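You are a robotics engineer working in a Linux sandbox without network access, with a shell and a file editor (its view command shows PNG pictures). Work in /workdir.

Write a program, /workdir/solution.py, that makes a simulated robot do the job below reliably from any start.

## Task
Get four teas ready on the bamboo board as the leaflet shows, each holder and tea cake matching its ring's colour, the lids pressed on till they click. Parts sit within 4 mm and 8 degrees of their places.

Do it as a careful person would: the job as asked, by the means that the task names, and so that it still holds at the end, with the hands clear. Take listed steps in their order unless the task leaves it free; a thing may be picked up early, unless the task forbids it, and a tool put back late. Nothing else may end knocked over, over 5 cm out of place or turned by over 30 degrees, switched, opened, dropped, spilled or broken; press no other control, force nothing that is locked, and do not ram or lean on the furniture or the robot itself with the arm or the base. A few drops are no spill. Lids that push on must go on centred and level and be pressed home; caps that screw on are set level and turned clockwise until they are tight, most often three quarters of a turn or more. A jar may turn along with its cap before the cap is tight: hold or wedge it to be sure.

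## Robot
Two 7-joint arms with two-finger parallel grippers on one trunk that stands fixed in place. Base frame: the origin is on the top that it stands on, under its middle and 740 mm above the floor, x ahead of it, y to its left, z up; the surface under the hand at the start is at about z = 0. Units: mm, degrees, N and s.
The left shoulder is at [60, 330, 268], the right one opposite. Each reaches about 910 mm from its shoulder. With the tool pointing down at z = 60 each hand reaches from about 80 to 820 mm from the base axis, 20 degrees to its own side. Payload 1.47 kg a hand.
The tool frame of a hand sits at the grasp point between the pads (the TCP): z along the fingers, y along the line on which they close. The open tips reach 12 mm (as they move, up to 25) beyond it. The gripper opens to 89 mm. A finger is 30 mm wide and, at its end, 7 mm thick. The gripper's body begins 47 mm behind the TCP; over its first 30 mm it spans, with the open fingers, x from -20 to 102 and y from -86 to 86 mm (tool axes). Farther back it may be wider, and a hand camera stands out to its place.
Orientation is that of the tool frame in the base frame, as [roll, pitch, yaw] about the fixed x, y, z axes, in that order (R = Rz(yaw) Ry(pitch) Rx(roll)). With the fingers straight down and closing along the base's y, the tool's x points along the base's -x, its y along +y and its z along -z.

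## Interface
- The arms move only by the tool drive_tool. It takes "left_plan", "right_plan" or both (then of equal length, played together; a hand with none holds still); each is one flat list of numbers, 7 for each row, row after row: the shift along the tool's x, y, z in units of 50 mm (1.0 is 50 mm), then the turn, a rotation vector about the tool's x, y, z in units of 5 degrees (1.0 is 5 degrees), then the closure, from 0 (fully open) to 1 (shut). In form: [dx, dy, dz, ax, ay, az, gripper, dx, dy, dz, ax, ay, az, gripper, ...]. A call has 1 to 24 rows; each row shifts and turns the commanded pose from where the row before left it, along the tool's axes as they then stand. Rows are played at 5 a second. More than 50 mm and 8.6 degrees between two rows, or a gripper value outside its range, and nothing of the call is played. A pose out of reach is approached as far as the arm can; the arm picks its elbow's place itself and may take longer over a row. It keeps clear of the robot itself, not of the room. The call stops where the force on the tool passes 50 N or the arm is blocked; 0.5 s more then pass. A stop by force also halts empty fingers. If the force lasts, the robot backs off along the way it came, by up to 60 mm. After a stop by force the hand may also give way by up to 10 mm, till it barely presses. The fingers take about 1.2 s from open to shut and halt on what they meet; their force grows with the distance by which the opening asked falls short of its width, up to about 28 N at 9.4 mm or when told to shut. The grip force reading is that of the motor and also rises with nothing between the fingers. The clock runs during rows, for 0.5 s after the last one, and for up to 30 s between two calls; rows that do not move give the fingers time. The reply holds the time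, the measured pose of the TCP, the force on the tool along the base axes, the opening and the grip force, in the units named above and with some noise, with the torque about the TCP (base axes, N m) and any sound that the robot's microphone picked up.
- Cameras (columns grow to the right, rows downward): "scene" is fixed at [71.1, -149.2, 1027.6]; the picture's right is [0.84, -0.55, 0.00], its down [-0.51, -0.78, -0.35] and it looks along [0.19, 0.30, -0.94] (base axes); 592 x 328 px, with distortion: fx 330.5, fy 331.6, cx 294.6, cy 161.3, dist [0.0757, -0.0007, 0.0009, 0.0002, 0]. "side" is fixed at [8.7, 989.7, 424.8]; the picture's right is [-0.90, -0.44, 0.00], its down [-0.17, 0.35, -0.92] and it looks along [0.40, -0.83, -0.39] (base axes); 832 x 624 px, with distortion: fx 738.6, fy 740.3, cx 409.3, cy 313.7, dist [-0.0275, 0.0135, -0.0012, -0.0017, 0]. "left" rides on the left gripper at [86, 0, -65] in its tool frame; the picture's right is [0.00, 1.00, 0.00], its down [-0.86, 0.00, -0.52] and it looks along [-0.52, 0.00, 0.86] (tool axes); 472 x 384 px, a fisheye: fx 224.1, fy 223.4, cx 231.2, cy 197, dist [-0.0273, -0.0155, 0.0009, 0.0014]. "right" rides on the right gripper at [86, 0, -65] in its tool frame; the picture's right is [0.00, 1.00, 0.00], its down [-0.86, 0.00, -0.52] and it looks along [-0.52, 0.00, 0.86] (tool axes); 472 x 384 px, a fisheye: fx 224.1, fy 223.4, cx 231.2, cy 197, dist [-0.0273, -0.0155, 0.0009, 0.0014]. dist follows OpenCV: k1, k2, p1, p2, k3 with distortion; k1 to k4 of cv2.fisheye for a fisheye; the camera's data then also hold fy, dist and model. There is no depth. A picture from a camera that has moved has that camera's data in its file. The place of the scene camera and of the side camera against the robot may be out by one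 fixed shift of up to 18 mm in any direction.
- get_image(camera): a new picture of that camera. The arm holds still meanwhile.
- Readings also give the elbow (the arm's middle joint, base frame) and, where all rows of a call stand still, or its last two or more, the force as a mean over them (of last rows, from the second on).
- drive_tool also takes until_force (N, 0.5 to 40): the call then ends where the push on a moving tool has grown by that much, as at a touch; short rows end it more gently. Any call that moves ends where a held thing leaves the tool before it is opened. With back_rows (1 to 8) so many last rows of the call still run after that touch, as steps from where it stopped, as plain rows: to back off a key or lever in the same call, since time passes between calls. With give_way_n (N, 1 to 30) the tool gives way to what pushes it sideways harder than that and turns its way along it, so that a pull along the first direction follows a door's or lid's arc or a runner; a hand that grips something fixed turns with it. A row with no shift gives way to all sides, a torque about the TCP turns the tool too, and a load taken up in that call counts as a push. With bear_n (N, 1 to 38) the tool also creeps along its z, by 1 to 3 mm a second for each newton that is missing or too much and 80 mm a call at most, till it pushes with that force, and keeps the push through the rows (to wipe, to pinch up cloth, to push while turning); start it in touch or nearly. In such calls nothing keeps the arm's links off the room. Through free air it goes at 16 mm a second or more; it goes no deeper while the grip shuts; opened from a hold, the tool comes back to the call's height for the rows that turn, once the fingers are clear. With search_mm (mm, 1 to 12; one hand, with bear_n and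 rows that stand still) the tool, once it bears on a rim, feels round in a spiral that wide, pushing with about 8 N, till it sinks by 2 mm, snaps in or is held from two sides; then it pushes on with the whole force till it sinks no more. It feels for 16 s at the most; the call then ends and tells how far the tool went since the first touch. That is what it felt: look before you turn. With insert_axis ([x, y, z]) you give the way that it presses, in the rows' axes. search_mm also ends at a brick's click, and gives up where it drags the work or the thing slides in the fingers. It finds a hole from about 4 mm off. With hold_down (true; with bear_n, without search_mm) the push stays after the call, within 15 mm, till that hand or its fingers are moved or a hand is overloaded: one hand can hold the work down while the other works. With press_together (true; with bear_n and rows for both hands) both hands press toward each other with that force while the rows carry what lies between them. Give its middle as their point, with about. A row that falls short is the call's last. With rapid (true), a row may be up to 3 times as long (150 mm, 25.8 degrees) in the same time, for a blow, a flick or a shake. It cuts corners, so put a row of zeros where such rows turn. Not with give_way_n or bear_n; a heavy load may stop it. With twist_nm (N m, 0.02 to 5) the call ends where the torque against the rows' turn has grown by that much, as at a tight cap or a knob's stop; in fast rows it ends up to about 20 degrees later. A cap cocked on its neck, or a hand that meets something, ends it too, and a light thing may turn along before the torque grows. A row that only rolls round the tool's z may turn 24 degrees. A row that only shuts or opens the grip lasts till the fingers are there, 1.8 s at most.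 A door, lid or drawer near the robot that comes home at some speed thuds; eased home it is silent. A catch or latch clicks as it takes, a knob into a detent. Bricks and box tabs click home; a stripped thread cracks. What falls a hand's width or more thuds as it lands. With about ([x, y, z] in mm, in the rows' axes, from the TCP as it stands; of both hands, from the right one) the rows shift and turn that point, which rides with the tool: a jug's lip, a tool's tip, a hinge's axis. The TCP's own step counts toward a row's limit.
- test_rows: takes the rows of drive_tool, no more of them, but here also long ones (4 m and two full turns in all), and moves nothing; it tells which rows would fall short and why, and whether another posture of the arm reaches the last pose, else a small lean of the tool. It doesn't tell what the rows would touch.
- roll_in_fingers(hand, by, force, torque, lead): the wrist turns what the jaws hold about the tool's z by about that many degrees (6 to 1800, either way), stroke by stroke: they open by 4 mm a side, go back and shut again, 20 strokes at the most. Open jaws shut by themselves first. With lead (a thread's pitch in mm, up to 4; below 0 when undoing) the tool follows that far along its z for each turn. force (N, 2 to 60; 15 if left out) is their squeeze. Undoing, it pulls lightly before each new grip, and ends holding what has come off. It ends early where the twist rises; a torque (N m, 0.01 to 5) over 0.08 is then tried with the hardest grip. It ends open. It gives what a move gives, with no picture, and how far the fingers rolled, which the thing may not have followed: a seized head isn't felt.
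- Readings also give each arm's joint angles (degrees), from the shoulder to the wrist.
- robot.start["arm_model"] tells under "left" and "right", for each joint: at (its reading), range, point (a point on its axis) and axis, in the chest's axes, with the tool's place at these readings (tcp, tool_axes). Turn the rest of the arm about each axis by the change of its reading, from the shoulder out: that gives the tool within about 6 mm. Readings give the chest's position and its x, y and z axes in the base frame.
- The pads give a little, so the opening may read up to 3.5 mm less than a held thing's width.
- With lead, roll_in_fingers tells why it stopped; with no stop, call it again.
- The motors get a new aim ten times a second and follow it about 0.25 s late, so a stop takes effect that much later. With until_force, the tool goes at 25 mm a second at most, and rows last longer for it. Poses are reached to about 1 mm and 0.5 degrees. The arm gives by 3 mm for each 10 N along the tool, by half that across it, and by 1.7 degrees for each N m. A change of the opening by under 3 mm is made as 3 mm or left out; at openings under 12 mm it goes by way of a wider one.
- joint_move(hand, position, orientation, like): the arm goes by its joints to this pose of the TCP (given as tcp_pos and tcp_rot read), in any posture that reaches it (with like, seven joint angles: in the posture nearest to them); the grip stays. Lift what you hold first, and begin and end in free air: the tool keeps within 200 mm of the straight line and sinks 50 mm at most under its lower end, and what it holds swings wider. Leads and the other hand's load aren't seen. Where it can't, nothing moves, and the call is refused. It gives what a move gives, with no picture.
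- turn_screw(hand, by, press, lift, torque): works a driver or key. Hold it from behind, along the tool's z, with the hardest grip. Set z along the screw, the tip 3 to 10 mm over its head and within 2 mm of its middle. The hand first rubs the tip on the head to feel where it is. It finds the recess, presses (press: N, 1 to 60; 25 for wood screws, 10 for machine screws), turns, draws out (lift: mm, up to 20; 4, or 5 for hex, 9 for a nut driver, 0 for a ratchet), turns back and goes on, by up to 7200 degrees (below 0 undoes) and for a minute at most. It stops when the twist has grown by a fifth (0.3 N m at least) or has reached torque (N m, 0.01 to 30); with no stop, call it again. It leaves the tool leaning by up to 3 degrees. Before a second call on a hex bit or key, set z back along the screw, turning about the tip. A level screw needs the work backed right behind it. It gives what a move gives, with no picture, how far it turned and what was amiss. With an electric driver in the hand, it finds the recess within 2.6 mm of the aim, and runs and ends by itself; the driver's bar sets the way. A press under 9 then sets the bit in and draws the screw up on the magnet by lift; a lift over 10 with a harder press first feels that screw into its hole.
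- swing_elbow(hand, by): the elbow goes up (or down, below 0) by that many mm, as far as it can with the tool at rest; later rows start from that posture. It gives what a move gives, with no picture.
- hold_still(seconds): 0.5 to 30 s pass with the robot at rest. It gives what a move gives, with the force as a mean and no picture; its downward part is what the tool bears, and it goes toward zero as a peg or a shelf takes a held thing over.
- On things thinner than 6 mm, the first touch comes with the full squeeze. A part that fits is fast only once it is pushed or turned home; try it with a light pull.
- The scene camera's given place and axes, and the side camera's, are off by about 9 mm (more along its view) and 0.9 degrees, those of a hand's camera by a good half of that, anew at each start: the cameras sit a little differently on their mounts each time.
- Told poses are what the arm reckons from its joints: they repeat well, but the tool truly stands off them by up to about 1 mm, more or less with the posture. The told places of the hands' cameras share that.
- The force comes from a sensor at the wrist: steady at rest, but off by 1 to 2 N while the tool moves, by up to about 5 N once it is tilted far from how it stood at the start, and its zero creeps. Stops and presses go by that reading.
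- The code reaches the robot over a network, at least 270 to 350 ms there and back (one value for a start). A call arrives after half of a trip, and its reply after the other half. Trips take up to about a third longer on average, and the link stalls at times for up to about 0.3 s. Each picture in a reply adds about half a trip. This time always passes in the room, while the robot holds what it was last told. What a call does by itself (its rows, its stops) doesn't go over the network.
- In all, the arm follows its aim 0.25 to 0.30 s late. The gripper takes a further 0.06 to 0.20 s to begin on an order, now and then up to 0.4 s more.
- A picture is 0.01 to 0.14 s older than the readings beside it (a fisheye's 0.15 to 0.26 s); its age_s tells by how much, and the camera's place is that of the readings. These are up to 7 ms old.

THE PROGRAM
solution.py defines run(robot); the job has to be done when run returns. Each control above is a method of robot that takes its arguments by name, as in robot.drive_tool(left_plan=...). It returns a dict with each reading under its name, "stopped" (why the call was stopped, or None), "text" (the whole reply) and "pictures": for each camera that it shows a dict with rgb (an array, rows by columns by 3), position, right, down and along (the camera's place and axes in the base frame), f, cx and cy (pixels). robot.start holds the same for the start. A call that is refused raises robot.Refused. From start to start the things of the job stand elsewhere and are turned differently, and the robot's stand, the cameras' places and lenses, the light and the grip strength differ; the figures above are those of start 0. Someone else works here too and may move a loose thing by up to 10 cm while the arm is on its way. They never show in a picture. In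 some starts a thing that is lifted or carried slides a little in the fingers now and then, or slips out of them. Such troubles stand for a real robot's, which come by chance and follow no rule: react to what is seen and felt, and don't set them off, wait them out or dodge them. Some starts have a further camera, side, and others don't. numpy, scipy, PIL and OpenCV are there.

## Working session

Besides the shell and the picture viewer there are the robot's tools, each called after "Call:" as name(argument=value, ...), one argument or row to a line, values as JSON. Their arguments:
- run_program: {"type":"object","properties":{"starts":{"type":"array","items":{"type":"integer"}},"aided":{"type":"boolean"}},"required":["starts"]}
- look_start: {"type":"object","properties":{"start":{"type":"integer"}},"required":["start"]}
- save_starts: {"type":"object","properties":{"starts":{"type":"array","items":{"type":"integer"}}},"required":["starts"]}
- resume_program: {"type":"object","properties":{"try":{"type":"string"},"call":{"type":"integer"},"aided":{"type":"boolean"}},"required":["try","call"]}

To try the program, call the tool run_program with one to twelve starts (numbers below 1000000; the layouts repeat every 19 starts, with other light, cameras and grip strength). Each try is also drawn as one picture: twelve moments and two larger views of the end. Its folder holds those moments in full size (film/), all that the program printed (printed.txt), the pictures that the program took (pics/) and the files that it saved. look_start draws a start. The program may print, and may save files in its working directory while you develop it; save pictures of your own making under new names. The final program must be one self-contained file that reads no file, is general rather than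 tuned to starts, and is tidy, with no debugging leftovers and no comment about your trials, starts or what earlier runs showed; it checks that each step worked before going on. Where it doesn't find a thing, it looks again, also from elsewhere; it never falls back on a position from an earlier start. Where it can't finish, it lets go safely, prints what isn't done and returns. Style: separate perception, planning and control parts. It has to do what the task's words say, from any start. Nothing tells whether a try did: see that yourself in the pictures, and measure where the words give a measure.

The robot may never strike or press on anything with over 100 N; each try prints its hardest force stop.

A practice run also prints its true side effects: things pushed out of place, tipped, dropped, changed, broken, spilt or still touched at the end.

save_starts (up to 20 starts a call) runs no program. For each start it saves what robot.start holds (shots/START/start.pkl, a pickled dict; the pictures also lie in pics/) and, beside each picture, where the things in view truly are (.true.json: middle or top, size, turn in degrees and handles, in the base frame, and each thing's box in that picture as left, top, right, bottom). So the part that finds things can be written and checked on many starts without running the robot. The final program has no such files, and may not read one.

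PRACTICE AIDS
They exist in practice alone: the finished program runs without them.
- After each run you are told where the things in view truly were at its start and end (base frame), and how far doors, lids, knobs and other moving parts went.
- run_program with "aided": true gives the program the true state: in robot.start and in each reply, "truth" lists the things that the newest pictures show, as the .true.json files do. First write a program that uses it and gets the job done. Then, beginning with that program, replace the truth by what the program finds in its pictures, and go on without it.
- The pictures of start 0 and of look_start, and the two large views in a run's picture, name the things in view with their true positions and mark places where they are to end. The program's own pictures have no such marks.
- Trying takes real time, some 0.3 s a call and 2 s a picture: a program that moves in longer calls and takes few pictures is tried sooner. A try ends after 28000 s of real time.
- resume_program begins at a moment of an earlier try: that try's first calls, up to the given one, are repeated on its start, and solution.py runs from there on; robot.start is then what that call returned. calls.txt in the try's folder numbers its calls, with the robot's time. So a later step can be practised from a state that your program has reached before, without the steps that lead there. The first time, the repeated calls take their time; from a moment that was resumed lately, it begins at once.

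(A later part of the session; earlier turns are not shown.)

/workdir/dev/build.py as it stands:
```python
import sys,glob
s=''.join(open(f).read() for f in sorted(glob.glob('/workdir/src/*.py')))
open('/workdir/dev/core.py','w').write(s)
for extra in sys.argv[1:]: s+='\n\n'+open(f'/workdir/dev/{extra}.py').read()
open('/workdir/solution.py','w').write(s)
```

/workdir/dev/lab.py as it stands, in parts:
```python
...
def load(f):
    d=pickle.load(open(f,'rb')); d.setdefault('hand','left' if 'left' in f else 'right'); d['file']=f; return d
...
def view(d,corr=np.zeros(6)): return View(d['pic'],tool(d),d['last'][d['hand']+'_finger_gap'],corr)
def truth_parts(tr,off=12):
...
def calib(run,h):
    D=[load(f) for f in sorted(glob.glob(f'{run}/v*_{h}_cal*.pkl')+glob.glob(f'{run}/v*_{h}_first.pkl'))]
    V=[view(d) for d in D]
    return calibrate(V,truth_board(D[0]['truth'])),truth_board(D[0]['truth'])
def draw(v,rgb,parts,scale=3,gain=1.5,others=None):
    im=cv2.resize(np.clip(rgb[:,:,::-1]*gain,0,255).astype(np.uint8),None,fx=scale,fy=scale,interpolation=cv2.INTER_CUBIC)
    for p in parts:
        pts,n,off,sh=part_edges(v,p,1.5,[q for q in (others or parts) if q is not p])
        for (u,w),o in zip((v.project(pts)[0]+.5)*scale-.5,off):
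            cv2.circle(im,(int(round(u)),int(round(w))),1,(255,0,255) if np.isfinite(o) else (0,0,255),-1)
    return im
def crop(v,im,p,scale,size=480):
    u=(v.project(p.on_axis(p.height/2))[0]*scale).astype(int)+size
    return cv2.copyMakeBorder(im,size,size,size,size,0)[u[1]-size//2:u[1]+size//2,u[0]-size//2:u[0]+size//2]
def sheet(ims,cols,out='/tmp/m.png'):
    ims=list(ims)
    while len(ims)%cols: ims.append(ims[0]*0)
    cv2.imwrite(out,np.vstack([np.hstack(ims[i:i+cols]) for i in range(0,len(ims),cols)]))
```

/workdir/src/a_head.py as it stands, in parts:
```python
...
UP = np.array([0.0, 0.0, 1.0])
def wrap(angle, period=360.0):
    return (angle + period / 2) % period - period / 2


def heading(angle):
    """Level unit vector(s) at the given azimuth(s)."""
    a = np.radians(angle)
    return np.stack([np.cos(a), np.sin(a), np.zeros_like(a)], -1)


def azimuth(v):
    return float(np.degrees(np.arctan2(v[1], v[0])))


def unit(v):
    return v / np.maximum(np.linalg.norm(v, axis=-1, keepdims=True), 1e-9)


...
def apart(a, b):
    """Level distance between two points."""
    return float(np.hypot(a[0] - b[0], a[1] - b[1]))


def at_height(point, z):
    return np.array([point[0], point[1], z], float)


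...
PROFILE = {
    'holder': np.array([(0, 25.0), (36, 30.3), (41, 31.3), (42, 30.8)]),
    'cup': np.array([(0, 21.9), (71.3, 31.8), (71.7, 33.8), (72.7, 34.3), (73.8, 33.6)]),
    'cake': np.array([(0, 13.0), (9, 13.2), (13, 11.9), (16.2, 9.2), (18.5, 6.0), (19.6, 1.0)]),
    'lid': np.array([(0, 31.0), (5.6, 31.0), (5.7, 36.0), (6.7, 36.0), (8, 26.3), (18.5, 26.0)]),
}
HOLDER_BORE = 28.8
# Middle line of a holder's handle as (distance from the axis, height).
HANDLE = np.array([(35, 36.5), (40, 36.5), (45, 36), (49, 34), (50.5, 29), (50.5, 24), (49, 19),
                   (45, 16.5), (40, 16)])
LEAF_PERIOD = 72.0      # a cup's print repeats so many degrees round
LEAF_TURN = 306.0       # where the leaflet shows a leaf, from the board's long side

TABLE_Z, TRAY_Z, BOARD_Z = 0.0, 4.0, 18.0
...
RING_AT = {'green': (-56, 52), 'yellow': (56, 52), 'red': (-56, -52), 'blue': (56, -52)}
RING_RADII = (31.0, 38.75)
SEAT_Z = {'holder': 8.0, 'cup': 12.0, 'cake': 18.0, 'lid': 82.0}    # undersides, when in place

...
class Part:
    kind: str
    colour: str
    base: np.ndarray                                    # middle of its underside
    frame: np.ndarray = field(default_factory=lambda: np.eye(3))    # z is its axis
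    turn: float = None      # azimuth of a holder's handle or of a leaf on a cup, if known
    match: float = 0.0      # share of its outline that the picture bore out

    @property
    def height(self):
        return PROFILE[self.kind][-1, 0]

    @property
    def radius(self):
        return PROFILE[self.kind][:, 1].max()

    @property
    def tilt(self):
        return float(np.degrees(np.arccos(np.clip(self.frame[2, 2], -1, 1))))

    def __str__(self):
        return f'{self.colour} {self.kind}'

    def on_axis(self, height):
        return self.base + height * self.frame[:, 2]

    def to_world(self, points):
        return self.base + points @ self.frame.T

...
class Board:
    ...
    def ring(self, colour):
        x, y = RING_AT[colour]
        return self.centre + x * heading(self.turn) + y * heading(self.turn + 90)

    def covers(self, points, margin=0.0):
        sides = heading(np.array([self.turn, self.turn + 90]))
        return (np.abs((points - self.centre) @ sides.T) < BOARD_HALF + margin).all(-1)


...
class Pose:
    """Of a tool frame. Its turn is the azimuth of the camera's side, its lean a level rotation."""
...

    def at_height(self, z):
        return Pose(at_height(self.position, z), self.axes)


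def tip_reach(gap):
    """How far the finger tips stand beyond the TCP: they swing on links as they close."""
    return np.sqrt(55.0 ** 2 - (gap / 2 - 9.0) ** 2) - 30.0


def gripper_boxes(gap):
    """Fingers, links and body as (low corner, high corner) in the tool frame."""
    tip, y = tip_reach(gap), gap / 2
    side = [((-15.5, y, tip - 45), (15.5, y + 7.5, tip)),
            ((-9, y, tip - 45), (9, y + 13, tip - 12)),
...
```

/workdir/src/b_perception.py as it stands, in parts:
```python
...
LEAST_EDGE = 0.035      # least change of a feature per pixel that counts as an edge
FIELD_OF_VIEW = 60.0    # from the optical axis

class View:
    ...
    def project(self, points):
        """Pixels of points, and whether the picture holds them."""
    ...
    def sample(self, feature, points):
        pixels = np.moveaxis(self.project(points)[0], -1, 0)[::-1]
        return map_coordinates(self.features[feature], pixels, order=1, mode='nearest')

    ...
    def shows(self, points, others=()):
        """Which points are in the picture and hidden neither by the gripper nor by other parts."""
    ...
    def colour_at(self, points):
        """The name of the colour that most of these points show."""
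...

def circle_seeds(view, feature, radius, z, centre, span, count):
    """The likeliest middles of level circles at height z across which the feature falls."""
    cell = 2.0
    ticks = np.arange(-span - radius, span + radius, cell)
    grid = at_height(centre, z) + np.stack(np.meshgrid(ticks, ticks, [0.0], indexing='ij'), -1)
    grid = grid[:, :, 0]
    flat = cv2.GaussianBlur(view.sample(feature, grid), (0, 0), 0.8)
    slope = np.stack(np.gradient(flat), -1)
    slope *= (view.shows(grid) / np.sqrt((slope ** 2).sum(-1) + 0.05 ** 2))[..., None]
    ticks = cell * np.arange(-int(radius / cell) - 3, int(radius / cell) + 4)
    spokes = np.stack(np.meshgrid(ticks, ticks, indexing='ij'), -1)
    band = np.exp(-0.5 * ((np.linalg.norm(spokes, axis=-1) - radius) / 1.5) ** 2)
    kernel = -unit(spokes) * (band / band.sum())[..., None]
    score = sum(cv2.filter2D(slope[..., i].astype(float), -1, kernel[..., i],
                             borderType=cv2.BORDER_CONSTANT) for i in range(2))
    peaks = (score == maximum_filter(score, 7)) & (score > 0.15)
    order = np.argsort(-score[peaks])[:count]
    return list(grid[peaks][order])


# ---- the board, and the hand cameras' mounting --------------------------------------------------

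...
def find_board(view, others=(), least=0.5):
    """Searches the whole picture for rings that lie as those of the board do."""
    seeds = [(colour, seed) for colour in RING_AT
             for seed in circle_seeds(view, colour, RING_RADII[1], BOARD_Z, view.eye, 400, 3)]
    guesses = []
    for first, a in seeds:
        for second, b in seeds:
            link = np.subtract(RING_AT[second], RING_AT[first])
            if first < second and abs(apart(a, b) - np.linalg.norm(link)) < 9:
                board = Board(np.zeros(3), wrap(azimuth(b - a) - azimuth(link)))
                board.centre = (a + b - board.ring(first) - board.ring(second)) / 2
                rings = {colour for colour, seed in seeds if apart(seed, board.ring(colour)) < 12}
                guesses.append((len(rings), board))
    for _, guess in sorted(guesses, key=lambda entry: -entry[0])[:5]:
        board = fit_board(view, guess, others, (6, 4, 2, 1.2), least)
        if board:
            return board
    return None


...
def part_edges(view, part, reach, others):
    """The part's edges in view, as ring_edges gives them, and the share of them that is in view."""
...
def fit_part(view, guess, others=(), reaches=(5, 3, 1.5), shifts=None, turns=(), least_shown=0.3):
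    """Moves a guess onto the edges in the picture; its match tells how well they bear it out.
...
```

View /tmp/m.png

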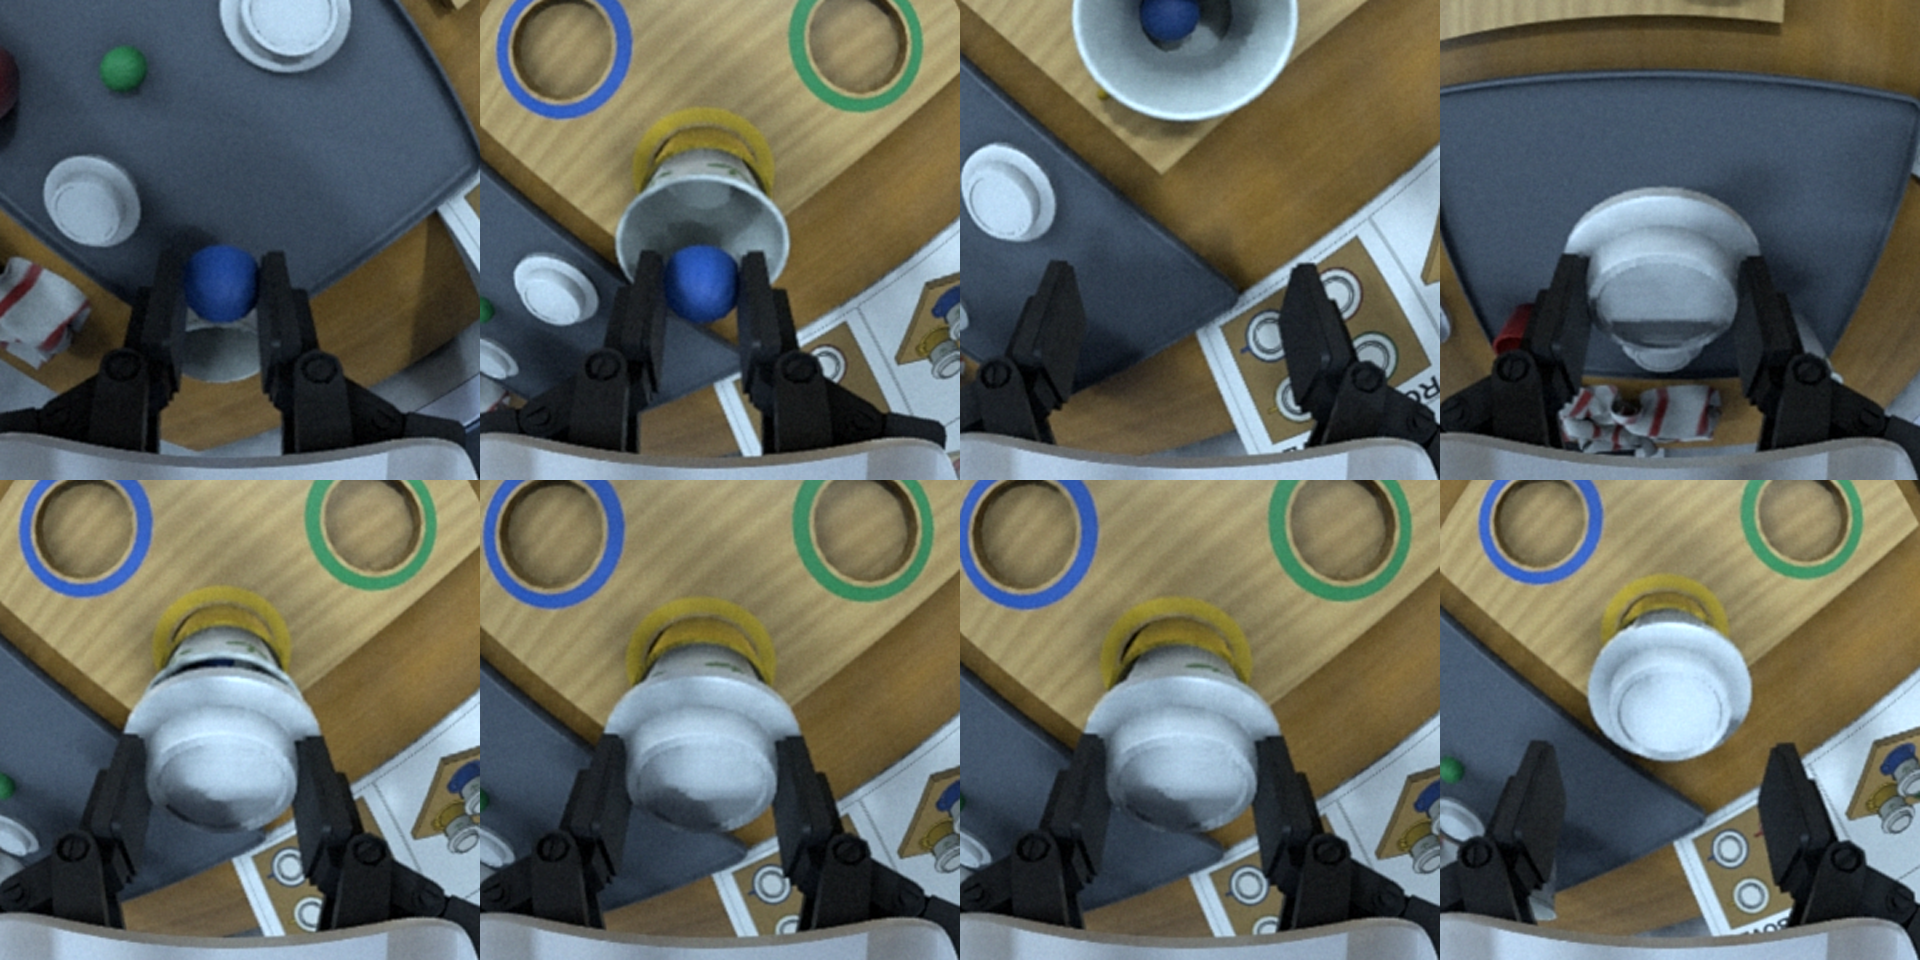

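```bash
cd /workdir
python3 - <<'EOF'
s=open('src/a_head.py').read()
s=s.replace('''    frame: np.ndarray = field(default_factory=lambda: np.eye(3))    # z is its axis
    turn: float = None      # azimuth of a holder's handle or of a leaf on a cup, if known
''','''    frame: np.ndarray = field(default_factory=lambda: np.eye(3))    # z: its axis, x: its handle
''').replace('''    def __str__(self):''','''    @property
    def turn(self):
        return azimuth(self.frame[:, 0])

    def __str__(self):''').replace('''LEAF_PERIOD = 72.0      # a cup's print repeats so many degrees round
LEAF_TURN = 306.0       # where the leaflet shows a leaf, from the board's long side
''','').replace('''    def at_height(self, z):
        return Pose(at_height(self.position, z), self.axes)
''','''    def at_height(self, z):
        return Pose(at_height(self.position, z), self.axes)

    def hold_of(self, part):
        """The part as it lies in the tool frame."""
        return replace(part, base=(part.base - self.position) @ self.axes,
                       frame=self.axes.T @ part.frame)

    def carrying(self, hold):
        """Where a part is that lies so in the tool frame."""
        return replace(hold, base=self.position + self.axes @ hold.base,
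                       frame=self.axes @ hold.frame)
''').replace('''# Middle line of a holder's handle as (distance from the axis, height).
HANDLE = np.array([(35, 36.5), (40, 36.5), (45, 36), (49, 34), (50.5, 29), (50.5, 24), (49, 19),
                   (45, 16.5), (40, 16)])''','''HANDLE = np.array([(35, 0, 36.5), (40, 0, 36.5), (45, 0, 36), (49, 0, 34), (50.5, 0, 29),
                   (50.5, 0, 24), (49, 0, 19), (45, 0, 16.5), (40, 0, 16)])     # its middle line''').replace('''SEAT_Z = {''','''LEAFLET_X, LEAFLET_SLOPE = 505.0, 0.5   # the leaflet stands behind this line and leans back
SEAT_Z = {''')
open('src/a_head.py','w').write(s)
s=open('src/b_perception.py').read()
a=s.index('def circle_seeds'); b=s.index('# ---- the board, and')
s=s[:a]+'''def circle_seeds(view, colours, radius, z, count):
    """For each colour, the likeliest middles of level circles of it at height z."""
    cell, span = 2.0, min(1.5 * (view.eye[2] - z), 450)
    ticks = np.arange(-span, span, cell)
    grid = at_height(view.eye, z) + np.stack(np.meshgrid(ticks, ticks, [0.0], indexing='ij'), -1)
    grid = grid[:, :, 0]
    shown = cv2.resize(np.uint8(view.shows(grid[::3, ::3])), grid.shape[:2])
    pixels = np.float32(view.project(grid)[0])
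    ticks = cell * np.arange(-int(radius / cell) - 3, int(radius / cell) + 4)
    spokes = np.stack(np.meshgrid(ticks, ticks, indexing='ij'), -1)
    band = np.exp(-0.5 * ((np.linalg.norm(spokes, axis=-1) - radius) / 1.5) ** 2)
    kernel = -unit(spokes) * (band / band.sum())[..., None]
    seeds = []
    for colour in colours:
        flat = cv2.remap(view.features[colour], pixels, None, cv2.INTER_LINEAR)
        slope = np.stack(np.gradient(cv2.GaussianBlur(flat, (0, 0), 0.8)), -1)
        slope *= (shown / np.sqrt((slope ** 2).sum(-1) + 0.05 ** 2))[..., None]
        score = sum(cv2.filter2D(slope[..., i], -1, kernel[..., i], borderType=cv2.BORDER_CONSTANT)
                    for i in range(2))
        peaks = (score == maximum_filter(score, 7)) & (score > 0.2)
        seeds += [(colour, seed) for seed in grid[peaks][np.argsort(-score[peaks])[:count]]]
    return seeds


'''+s[b:]
s=s.replace('''    seeds = [(colour, seed) for colour in RING_AT
             for seed in circle_seeds(view, colour, RING_RADII[1], BOARD_Z, view.eye, 400, 3)]
''','''    seeds = circle_seeds(view, RING_AT, RING_RADII[1], BOARD_Z, 3)
''')
s+='''

def with_turn(view, part, others=(), within=180):
    """The part, turned about its axis so that a holder's handle lies as in the picture."""
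    if part.kind != 'holder':
        return part
    angles = np.arange(-within, within, 1.0)
    spin = Rotation.from_rotvec(angles[:, None] * UP, degrees=True).as_matrix()
    points = part.to_world(np.einsum('aij,pj->api', spin, HANDLE))
    sideways = (heading(angles + 90) @ part.frame.T)[:, None]

    def colour(offset):
        return view.sample(part.colour, points + offset * sideways)

    contrast = np.minimum(colour(-2) - colour(-7), colour(2) - colour(7))
    score = (np.clip(contrast, -0.2, 1.0) * view.shows(points, [part, *others])).sum(1)
    best = gaussian_filter1d(score, 1.5, mode='wrap').argmax()
    return replace(part, frame=part.frame @ spin[best])


def level_under(view, part, board):
    """Height of what a part stands on: a pocket, the board, a grey tray or the wooden table."""
    if board.covers(part.base):
        sunk = min(apart(part.base, board.ring(colour)) for colour in RING_AT) < 9
        return SEAT_Z['holder'] if sunk else BOARD_Z
    around = at_height(part.base, TRAY_Z) + (part.radius + 5) * heading(np.arange(0, 360, 10.0))
    around = around[view.shows(around, [part])]
    warmth = view.sample('red_over_green', around) + view.sample('green_over_blue', around)
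    return TABLE_Z if np.sum(warmth > 0.2) > 0.7 * len(around) else TRAY_Z


def fit_standing(view, guess, board, others, reaches=(5, 3, 1.5)):
    """An upright part near the guess, at the level of what it stands on."""
    part = fit_part(view, guess, others, reaches)
    if part.match > 0.3:
        rise = level_under(view, part, board) - part.base[2]
        sight = part.on_axis(0.8 * part.height) - view.eye
        if rise:
            part = fit_part(view, replace(part, base=part.base + rise * sight / sight[2]), others)
    return part


def overlap(a, b):
    return apart(a.base, b.base) < a.radius + b.radius - 10


def find_parts(view, board, known):
    """The upright parts in the picture, other than those that are known already."""
    found = []
    for kind in ('cup', 'holder', 'lid', 'cake'):
        z, radius = PROFILE[kind][PROFILE[kind][:, 1].argmax()]
        colours, count = (RING_AT, 3) if kind in ('holder', 'cake') else (['white'], 8)
        for colour, seed in circle_seeds(view, colours, radius, TRAY_Z + z, count):
            part, others = Part(kind, colour, at_height(seed, TRAY_Z)), known + found
            inside = seed + (radius - 3) * heading(np.arange(0, 360, 15.0))
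            if seed[0] > LEAFLET_X or any(overlap(part, other) for other in others) \\
                    or view.colour_at(inside) != colour:
                continue
            part = fit_standing(view, part, board, others)
            if part.match > GOOD_MATCH:
                found.append(with_turn(view, part, others))
    return found
'''
s=s.replace('''FIELD_OF_VIEW = 60.0 ''','''GOOD_MATCH = 0.55       # share of its outline that the picture has to bear out for a part to count
FIELD_OF_VIEW = 60.0 ''')
open('src/b_perception.py','w').write(s)
EOF
sed -i 's/,turn=t\[.yaw.\],match=1.0)/,turned(t["yaw"]*UP),match=1.0)/' dev/lab.py
python3 dev/build.py collect; cat > dev/t7.py <<'EOF'
from lab import *
for r in sorted(sum([glob.glob(a) for a in sys.argv[1:]],[])):
  for h in ('right','left'):
    (c,b),tb=calib(r,h)
    for f in sorted(glob.glob(f'{r}/v*_{h}_*.pkl')):
      if 'cal' in f: continue
      d=load(f); v=view(d,c); t=time.time(); F=find_parts(v,b,[]); t=time.time()-t; T=truth_parts(d['truth']); s=f'{f[5:-4]} {t:.1f}s '
      for p in F:
        m=[q for q in T if str(q)==str(p) and apart(q.base,p.base)<15]
        if m: q=m[0]; T.remove(q); s+=f' {p.colour[0]}{p.kind[:3]} {apart(p.base,q.base):.0f}/{p.match:.2f}'+(f'/{wrap(p.turn-q.turn):.0f}°' if p.kind=='holder' else '')+(' LEVEL' if abs(p.base[2]-q.base[2])>1 else '')
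        else: s+=f' [FALSE {p} {p.base.round()} {p.match:.2f}]'
      for q in T:
        pts,n,o,sh=part_edges(v,q,1.5,[])
        if sh>.8 and apart(q.base,v.eye)<330: s+=f' [MISS {q} {apart(q.base,v.eye):.0f} {fit_part(v,q).match:.2f} {v.colour_at(pts-2*n)}]'
      print(s)
EOF
python3 dev/t7.py 'runs/011_*'
```

```text
011_start0/v000_right_first 1.4s  wcup 2/0.93 yhol 2/0.66/4° wlid 2/1.00 wlid 3/0.94 gcak 2/1.00 bcak 2/0.99
011_start0/v005_right_tray 1.6s  wcup 2/0.85 wcup 4/0.66 wlid 2/1.00 [FALSE white lid [ 339. -247.    4.] 1.00] gcak 1/0.62 bcak 2/0.68 [MISS yellow holder 209 0.00 wood] [MISS red holder 104 0.54 red]
011_start0/v006_right_near 1.3s  rhol 4/0.64/-6° [FALSE white lid [ 339. -244.    4.] 0.95] wlid 2/0.99 gcak 2/1.00 bcak 2/1.00 [MISS yellow holder 108 0.42 yellow]
011_start0/v007_right_outer 1.3s  [FALSE white lid [ 339. -246.    4.] 1.00] [FALSE yellow cake [224. -96.   4.] 0.68] [FALSE yellow cake [237. -92.   4.] 0.75] [FALSE red cake [ 230. -242.    4.] 0.56] [FALSE red cake [ 199. -189.    0.] 0.63] [MISS red holder 286 0.29 red]
011_start0/v012_left_tray 1.1s  wcup 2/0.98 wlid 3/1.00 wlid 3/0.97 ycak 3/0.75 rcak 2/1.00 [MISS blue holder 195 0.00 white] [MISS green holder 242 0.44 green] [MISS white cup 233 0.69 white]
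011_start0/v013_left_near 1.6s  wlid 4/0.99 wlid 3/1.00 wlid 4/1.00 gcak 3/0.88 [FALSE green cake [194. 393.   4.] 0.61] ycak 3/0.58 rcak 5/0.91 [FALSE red cake [ 202. -257.    0.] 0.68] bcak 1/1.00 [FALSE blue cake [ 97. 560.   4.] 0.58] [MISS green holder 240 0.45 green] [MISS yellow holder 255 0.00 wood]
011_start0/v014_left_outer 1.1s  ghol 4/0.60/1° wlid 3/1.00 wlid 4/1.00 ycak 2/1.00 rcak 2/1.00 [MISS blue holder 187 0.00 wood]
011_start12/v000_right_first 1.1s  wcup 2/0.95 wlid 1/0.98 wlid 2/1.00 [FALSE green cake [ 37. 154.   4.] 0.60] ycak 2/0.62 rcak 4/1.00 [FALSE blue cake [204. 367.   4.] 0.56] [MISS green holder 300 0.00 wood]
011_start12/v005_right_tray 1.2s  wcup 0/0.94 wcup 1/0.90 rhol 3/0.56/0° wlid 1/1.00 [FALSE white lid [ 339. -339.    4.] 1.00] gcak 0/0.75 bcak 0/0.79 [MISS yellow holder 212 0.00 wood]
011_start12/v006_right_near 1.1s  yhol 2/0.66/3° rhol 2/0.65/-4° [FALSE white lid [ 339. -338.    4.] 1.00] wlid 1/1.00 gcak 1/1.00 bcak 1/1.00
011_start12/v007_right_outer 1.1s  [FALSE white lid [ 338. -339.    4.] 1.00] wlid 2/1.00 gcak 1/0.80 [FALSE yellow cake [ 237. -189.    4.] 0.62] [FALSE red cake [ 234. -342.    4.] 0.58] bcak 2/1.00 [MISS red holder 202 0.00 wood]
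011_start12/v012_left_tray 0.8s  wcup 1/0.91 ghol 3/0.61/138° bhol 2/0.67/4° wlid 2/1.00 wlid 3/1.00 ycak 2/0.77 rcak 2/0.84 [MISS white cup 219 0.75 white]
011_start12/v013_left_near 1.0s  wlid 1/1.00 wlid 3/1.00 wlid 1/0.95 gcak 1/1.00 [FALSE green cake [ 46. 159.   4.] 0.59] ycak 1/0.56 rcak 2/0.98 [FALSE blue cake [161. 391.   4.] 0.62] [MISS blue holder 256 0.39 blue] [MISS green holder 246 0.00 white]
011_start12/v014_left_outer 0.8s  bhol 3/0.62/2° wlid 1/1.00 wlid 1/1.00 [FALSE green cake [60. 96.  4.] 0.77] [FALSE green cake [ 38. 119.   4.] 0.55] ycak 1/0.98 rcak 1/1.00
011_start5/v000_right_first 1.0s  wcup 1/0.98 wlid 2/1.00 wlid 2/1.00 [FALSE green cake [ 25. 228.   4.] 0.76] ycak 1/0.72 rcak 3/1.00
011_start5/v005_right_tray 1.1s  wcup 0/1.00 wcup 0/0.91 rhol 3/0.56/1° wlid 1/1.00 [FALSE white lid [ 339. -348.    4.] 1.00] gcak 1/0.75 [FALSE yellow cake [ 216. -152.    0.] 0.62] bcak 1/0.83 [MISS yellow holder 207 0.00 wood]
011_start5/v006_right_near 1.2s  yhol 2/0.63/3° [FALSE yellow holder [ 46. 189.   0.] 0.59] rhol 1/0.71/-1° [FALSE white lid [ 339. -347.    4.] 1.00] wlid 1/1.00 gcak 1/1.00 bcak 1/1.00
011_start5/v007_right_outer 1.1s  [FALSE white lid [ 340. -349.    4.] 1.00] wlid 2/1.00 gcak 1/0.78 bcak 0/0.99 [MISS yellow holder 321 0.00 wood] [MISS red holder 192 0.00 wood]
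011_start5/v012_left_tray 1.1s  wcup 2/0.97 bhol 4/0.61/4° wlid 1/1.00 wlid 2/1.00 [FALSE green cake [  2. 170.   4.] 0.59] [FALSE green cake [  9. 155.   4.] 0.62] ycak 2/0.79 rcak 1/1.00 [MISS white cup 229 0.74 white]
011_start5/v013_left_near 1.2s  wlid 1/1.00 wlid 1/0.98 wlid 3/1.00 ycak 2/0.57 rcak 2/0.98 [MISS blue holder 267 0.34 blue] [MISS green holder 273 0.00 wood]
011_start5/v014_left_outer 0.9s  bhol 3/0.62/2° wlid 2/1.00 wlid 2/1.00 [FALSE green cake [ 22. 144.   4.] 0.60] ycak 2/0.67 rcak 1/1.00
011_start9/v000_right_first 1.0s  wcup 1/0.97 wlid 2/1.00 wlid 3/1.00 [FALSE green cake [143. 285.   4.] 0.58] ycak 1/0.70 rcak 3/1.00
011_start9/v005_right_tray 1.1s  wcup 1/1.00 wcup 1/0.91 rhol 3/0.63/0° wlid 2/1.00 [FALSE white lid [ 334. -347.    4.] 1.00] gcak 1/0.76 [FALSE yellow cake [ 189. -163.    0.] 0.63] bcak 2/0.81 [MISS yellow holder 208 0.00 wood]
011_start9/v006_right_near 1.2s  rhol 1/0.65/-4° [FALSE white lid [ 334. -346.    4.] 1.00] wlid 2/1.00 wlid 4/1.00 gcak 1/1.00 [FALSE green cake [189. 249.   4.] 0.55] bcak 1/1.00 [MISS yellow holder 103 0.56 yellow]
011_start9/v007_right_outer 1.2s  wlid 3/1.00 [FALSE white lid [ 333. -348.    4.] 1.00] gcak 2/0.82 [FALSE yellow cake [ 226. -204.    4.] 0.69] [FALSE yellow cake [ 187. -153.    0.] 0.62] [FALSE red cake [ 204. -290.    0.] 0.55] bcak 2/1.00 [MISS yellow holder 322 0.45 wood] [MISS red holder 194 0.00 white]
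011_start9/v012_left_tray 1.2s  wcup 2/0.93 bhol 1/0.62/1° wlid 3/1.00 wlid 2/1.00 ycak 3/0.77 rcak 3/1.00 [MISS green holder 245 0.48 green] [MISS white cup 214 0.78 white]
011_start9/v013_left_near 1.3s  wlid 2/1.00 wlid 2/1.00 wlid 4/1.00 [FALSE green cake [145. 252.   4.] 0.56] [FALSE green cake [152. 217.   4.] 0.56] ycak 3/0.72 rcak 3/1.00 [FALSE blue cake [174. 398.   4.] 0.57] [FALSE blue cake [142. 375.   4.] 0.70] [MISS blue holder 245 0.50 blue] [MISS green holder 168 0.53 green]
011_start9/v014_left_outer 1.1s  bhol 4/0.66/3° wlid 3/1.00 wlid 2/1.00 ycak 1/0.85 rcak 2/1.00 [FALSE blue cake [149. 386.   4.] 0.59] [MISS green holder 284 0.49 green]
```

```bash
cd /workdir && cat > dev/t8.py <<'EOF'
from lab import *
ims=[]
for r,h,n,name in [('0','right','v005','yellow holder'),('0','right','v005','red holder'),('0','right','v006','yellow holder'),('0','left','v012','blue holder'),('0','left','v012','green holder'),('0','left','v013','green holder'),
  ('12','left','v013','green holder'),('5','left','v013','green holder'),('9','left','v013','blue holder'),('9','right','v007','red holder'),('0','right','v005','green cake'),('0','left','v013','yellow cake')]:
    r='runs/011_start'+r; (c,b),tb=calib(r,h); d=load(glob.glob(f'{r}/{n}*')[0]); v=view(d,c)
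    p=[q for q in truth_parts(d['truth']) if str(q)==name][0]
    q=fit_part(v,p); a=crop(v,draw(v,d['pic']['rgb'],[q],4,2),q,4,330)
    f=v.features[p.colour]; f=np.dstack([np.clip((f+.5)*60,0,127)]*3)
    ims.append(np.vstack([a,crop(v,draw(v,f,[],4,2),q,4,330)]))
sheet(ims,6)
EOF
python3 dev/t8.py
```

```text
(no output)
```

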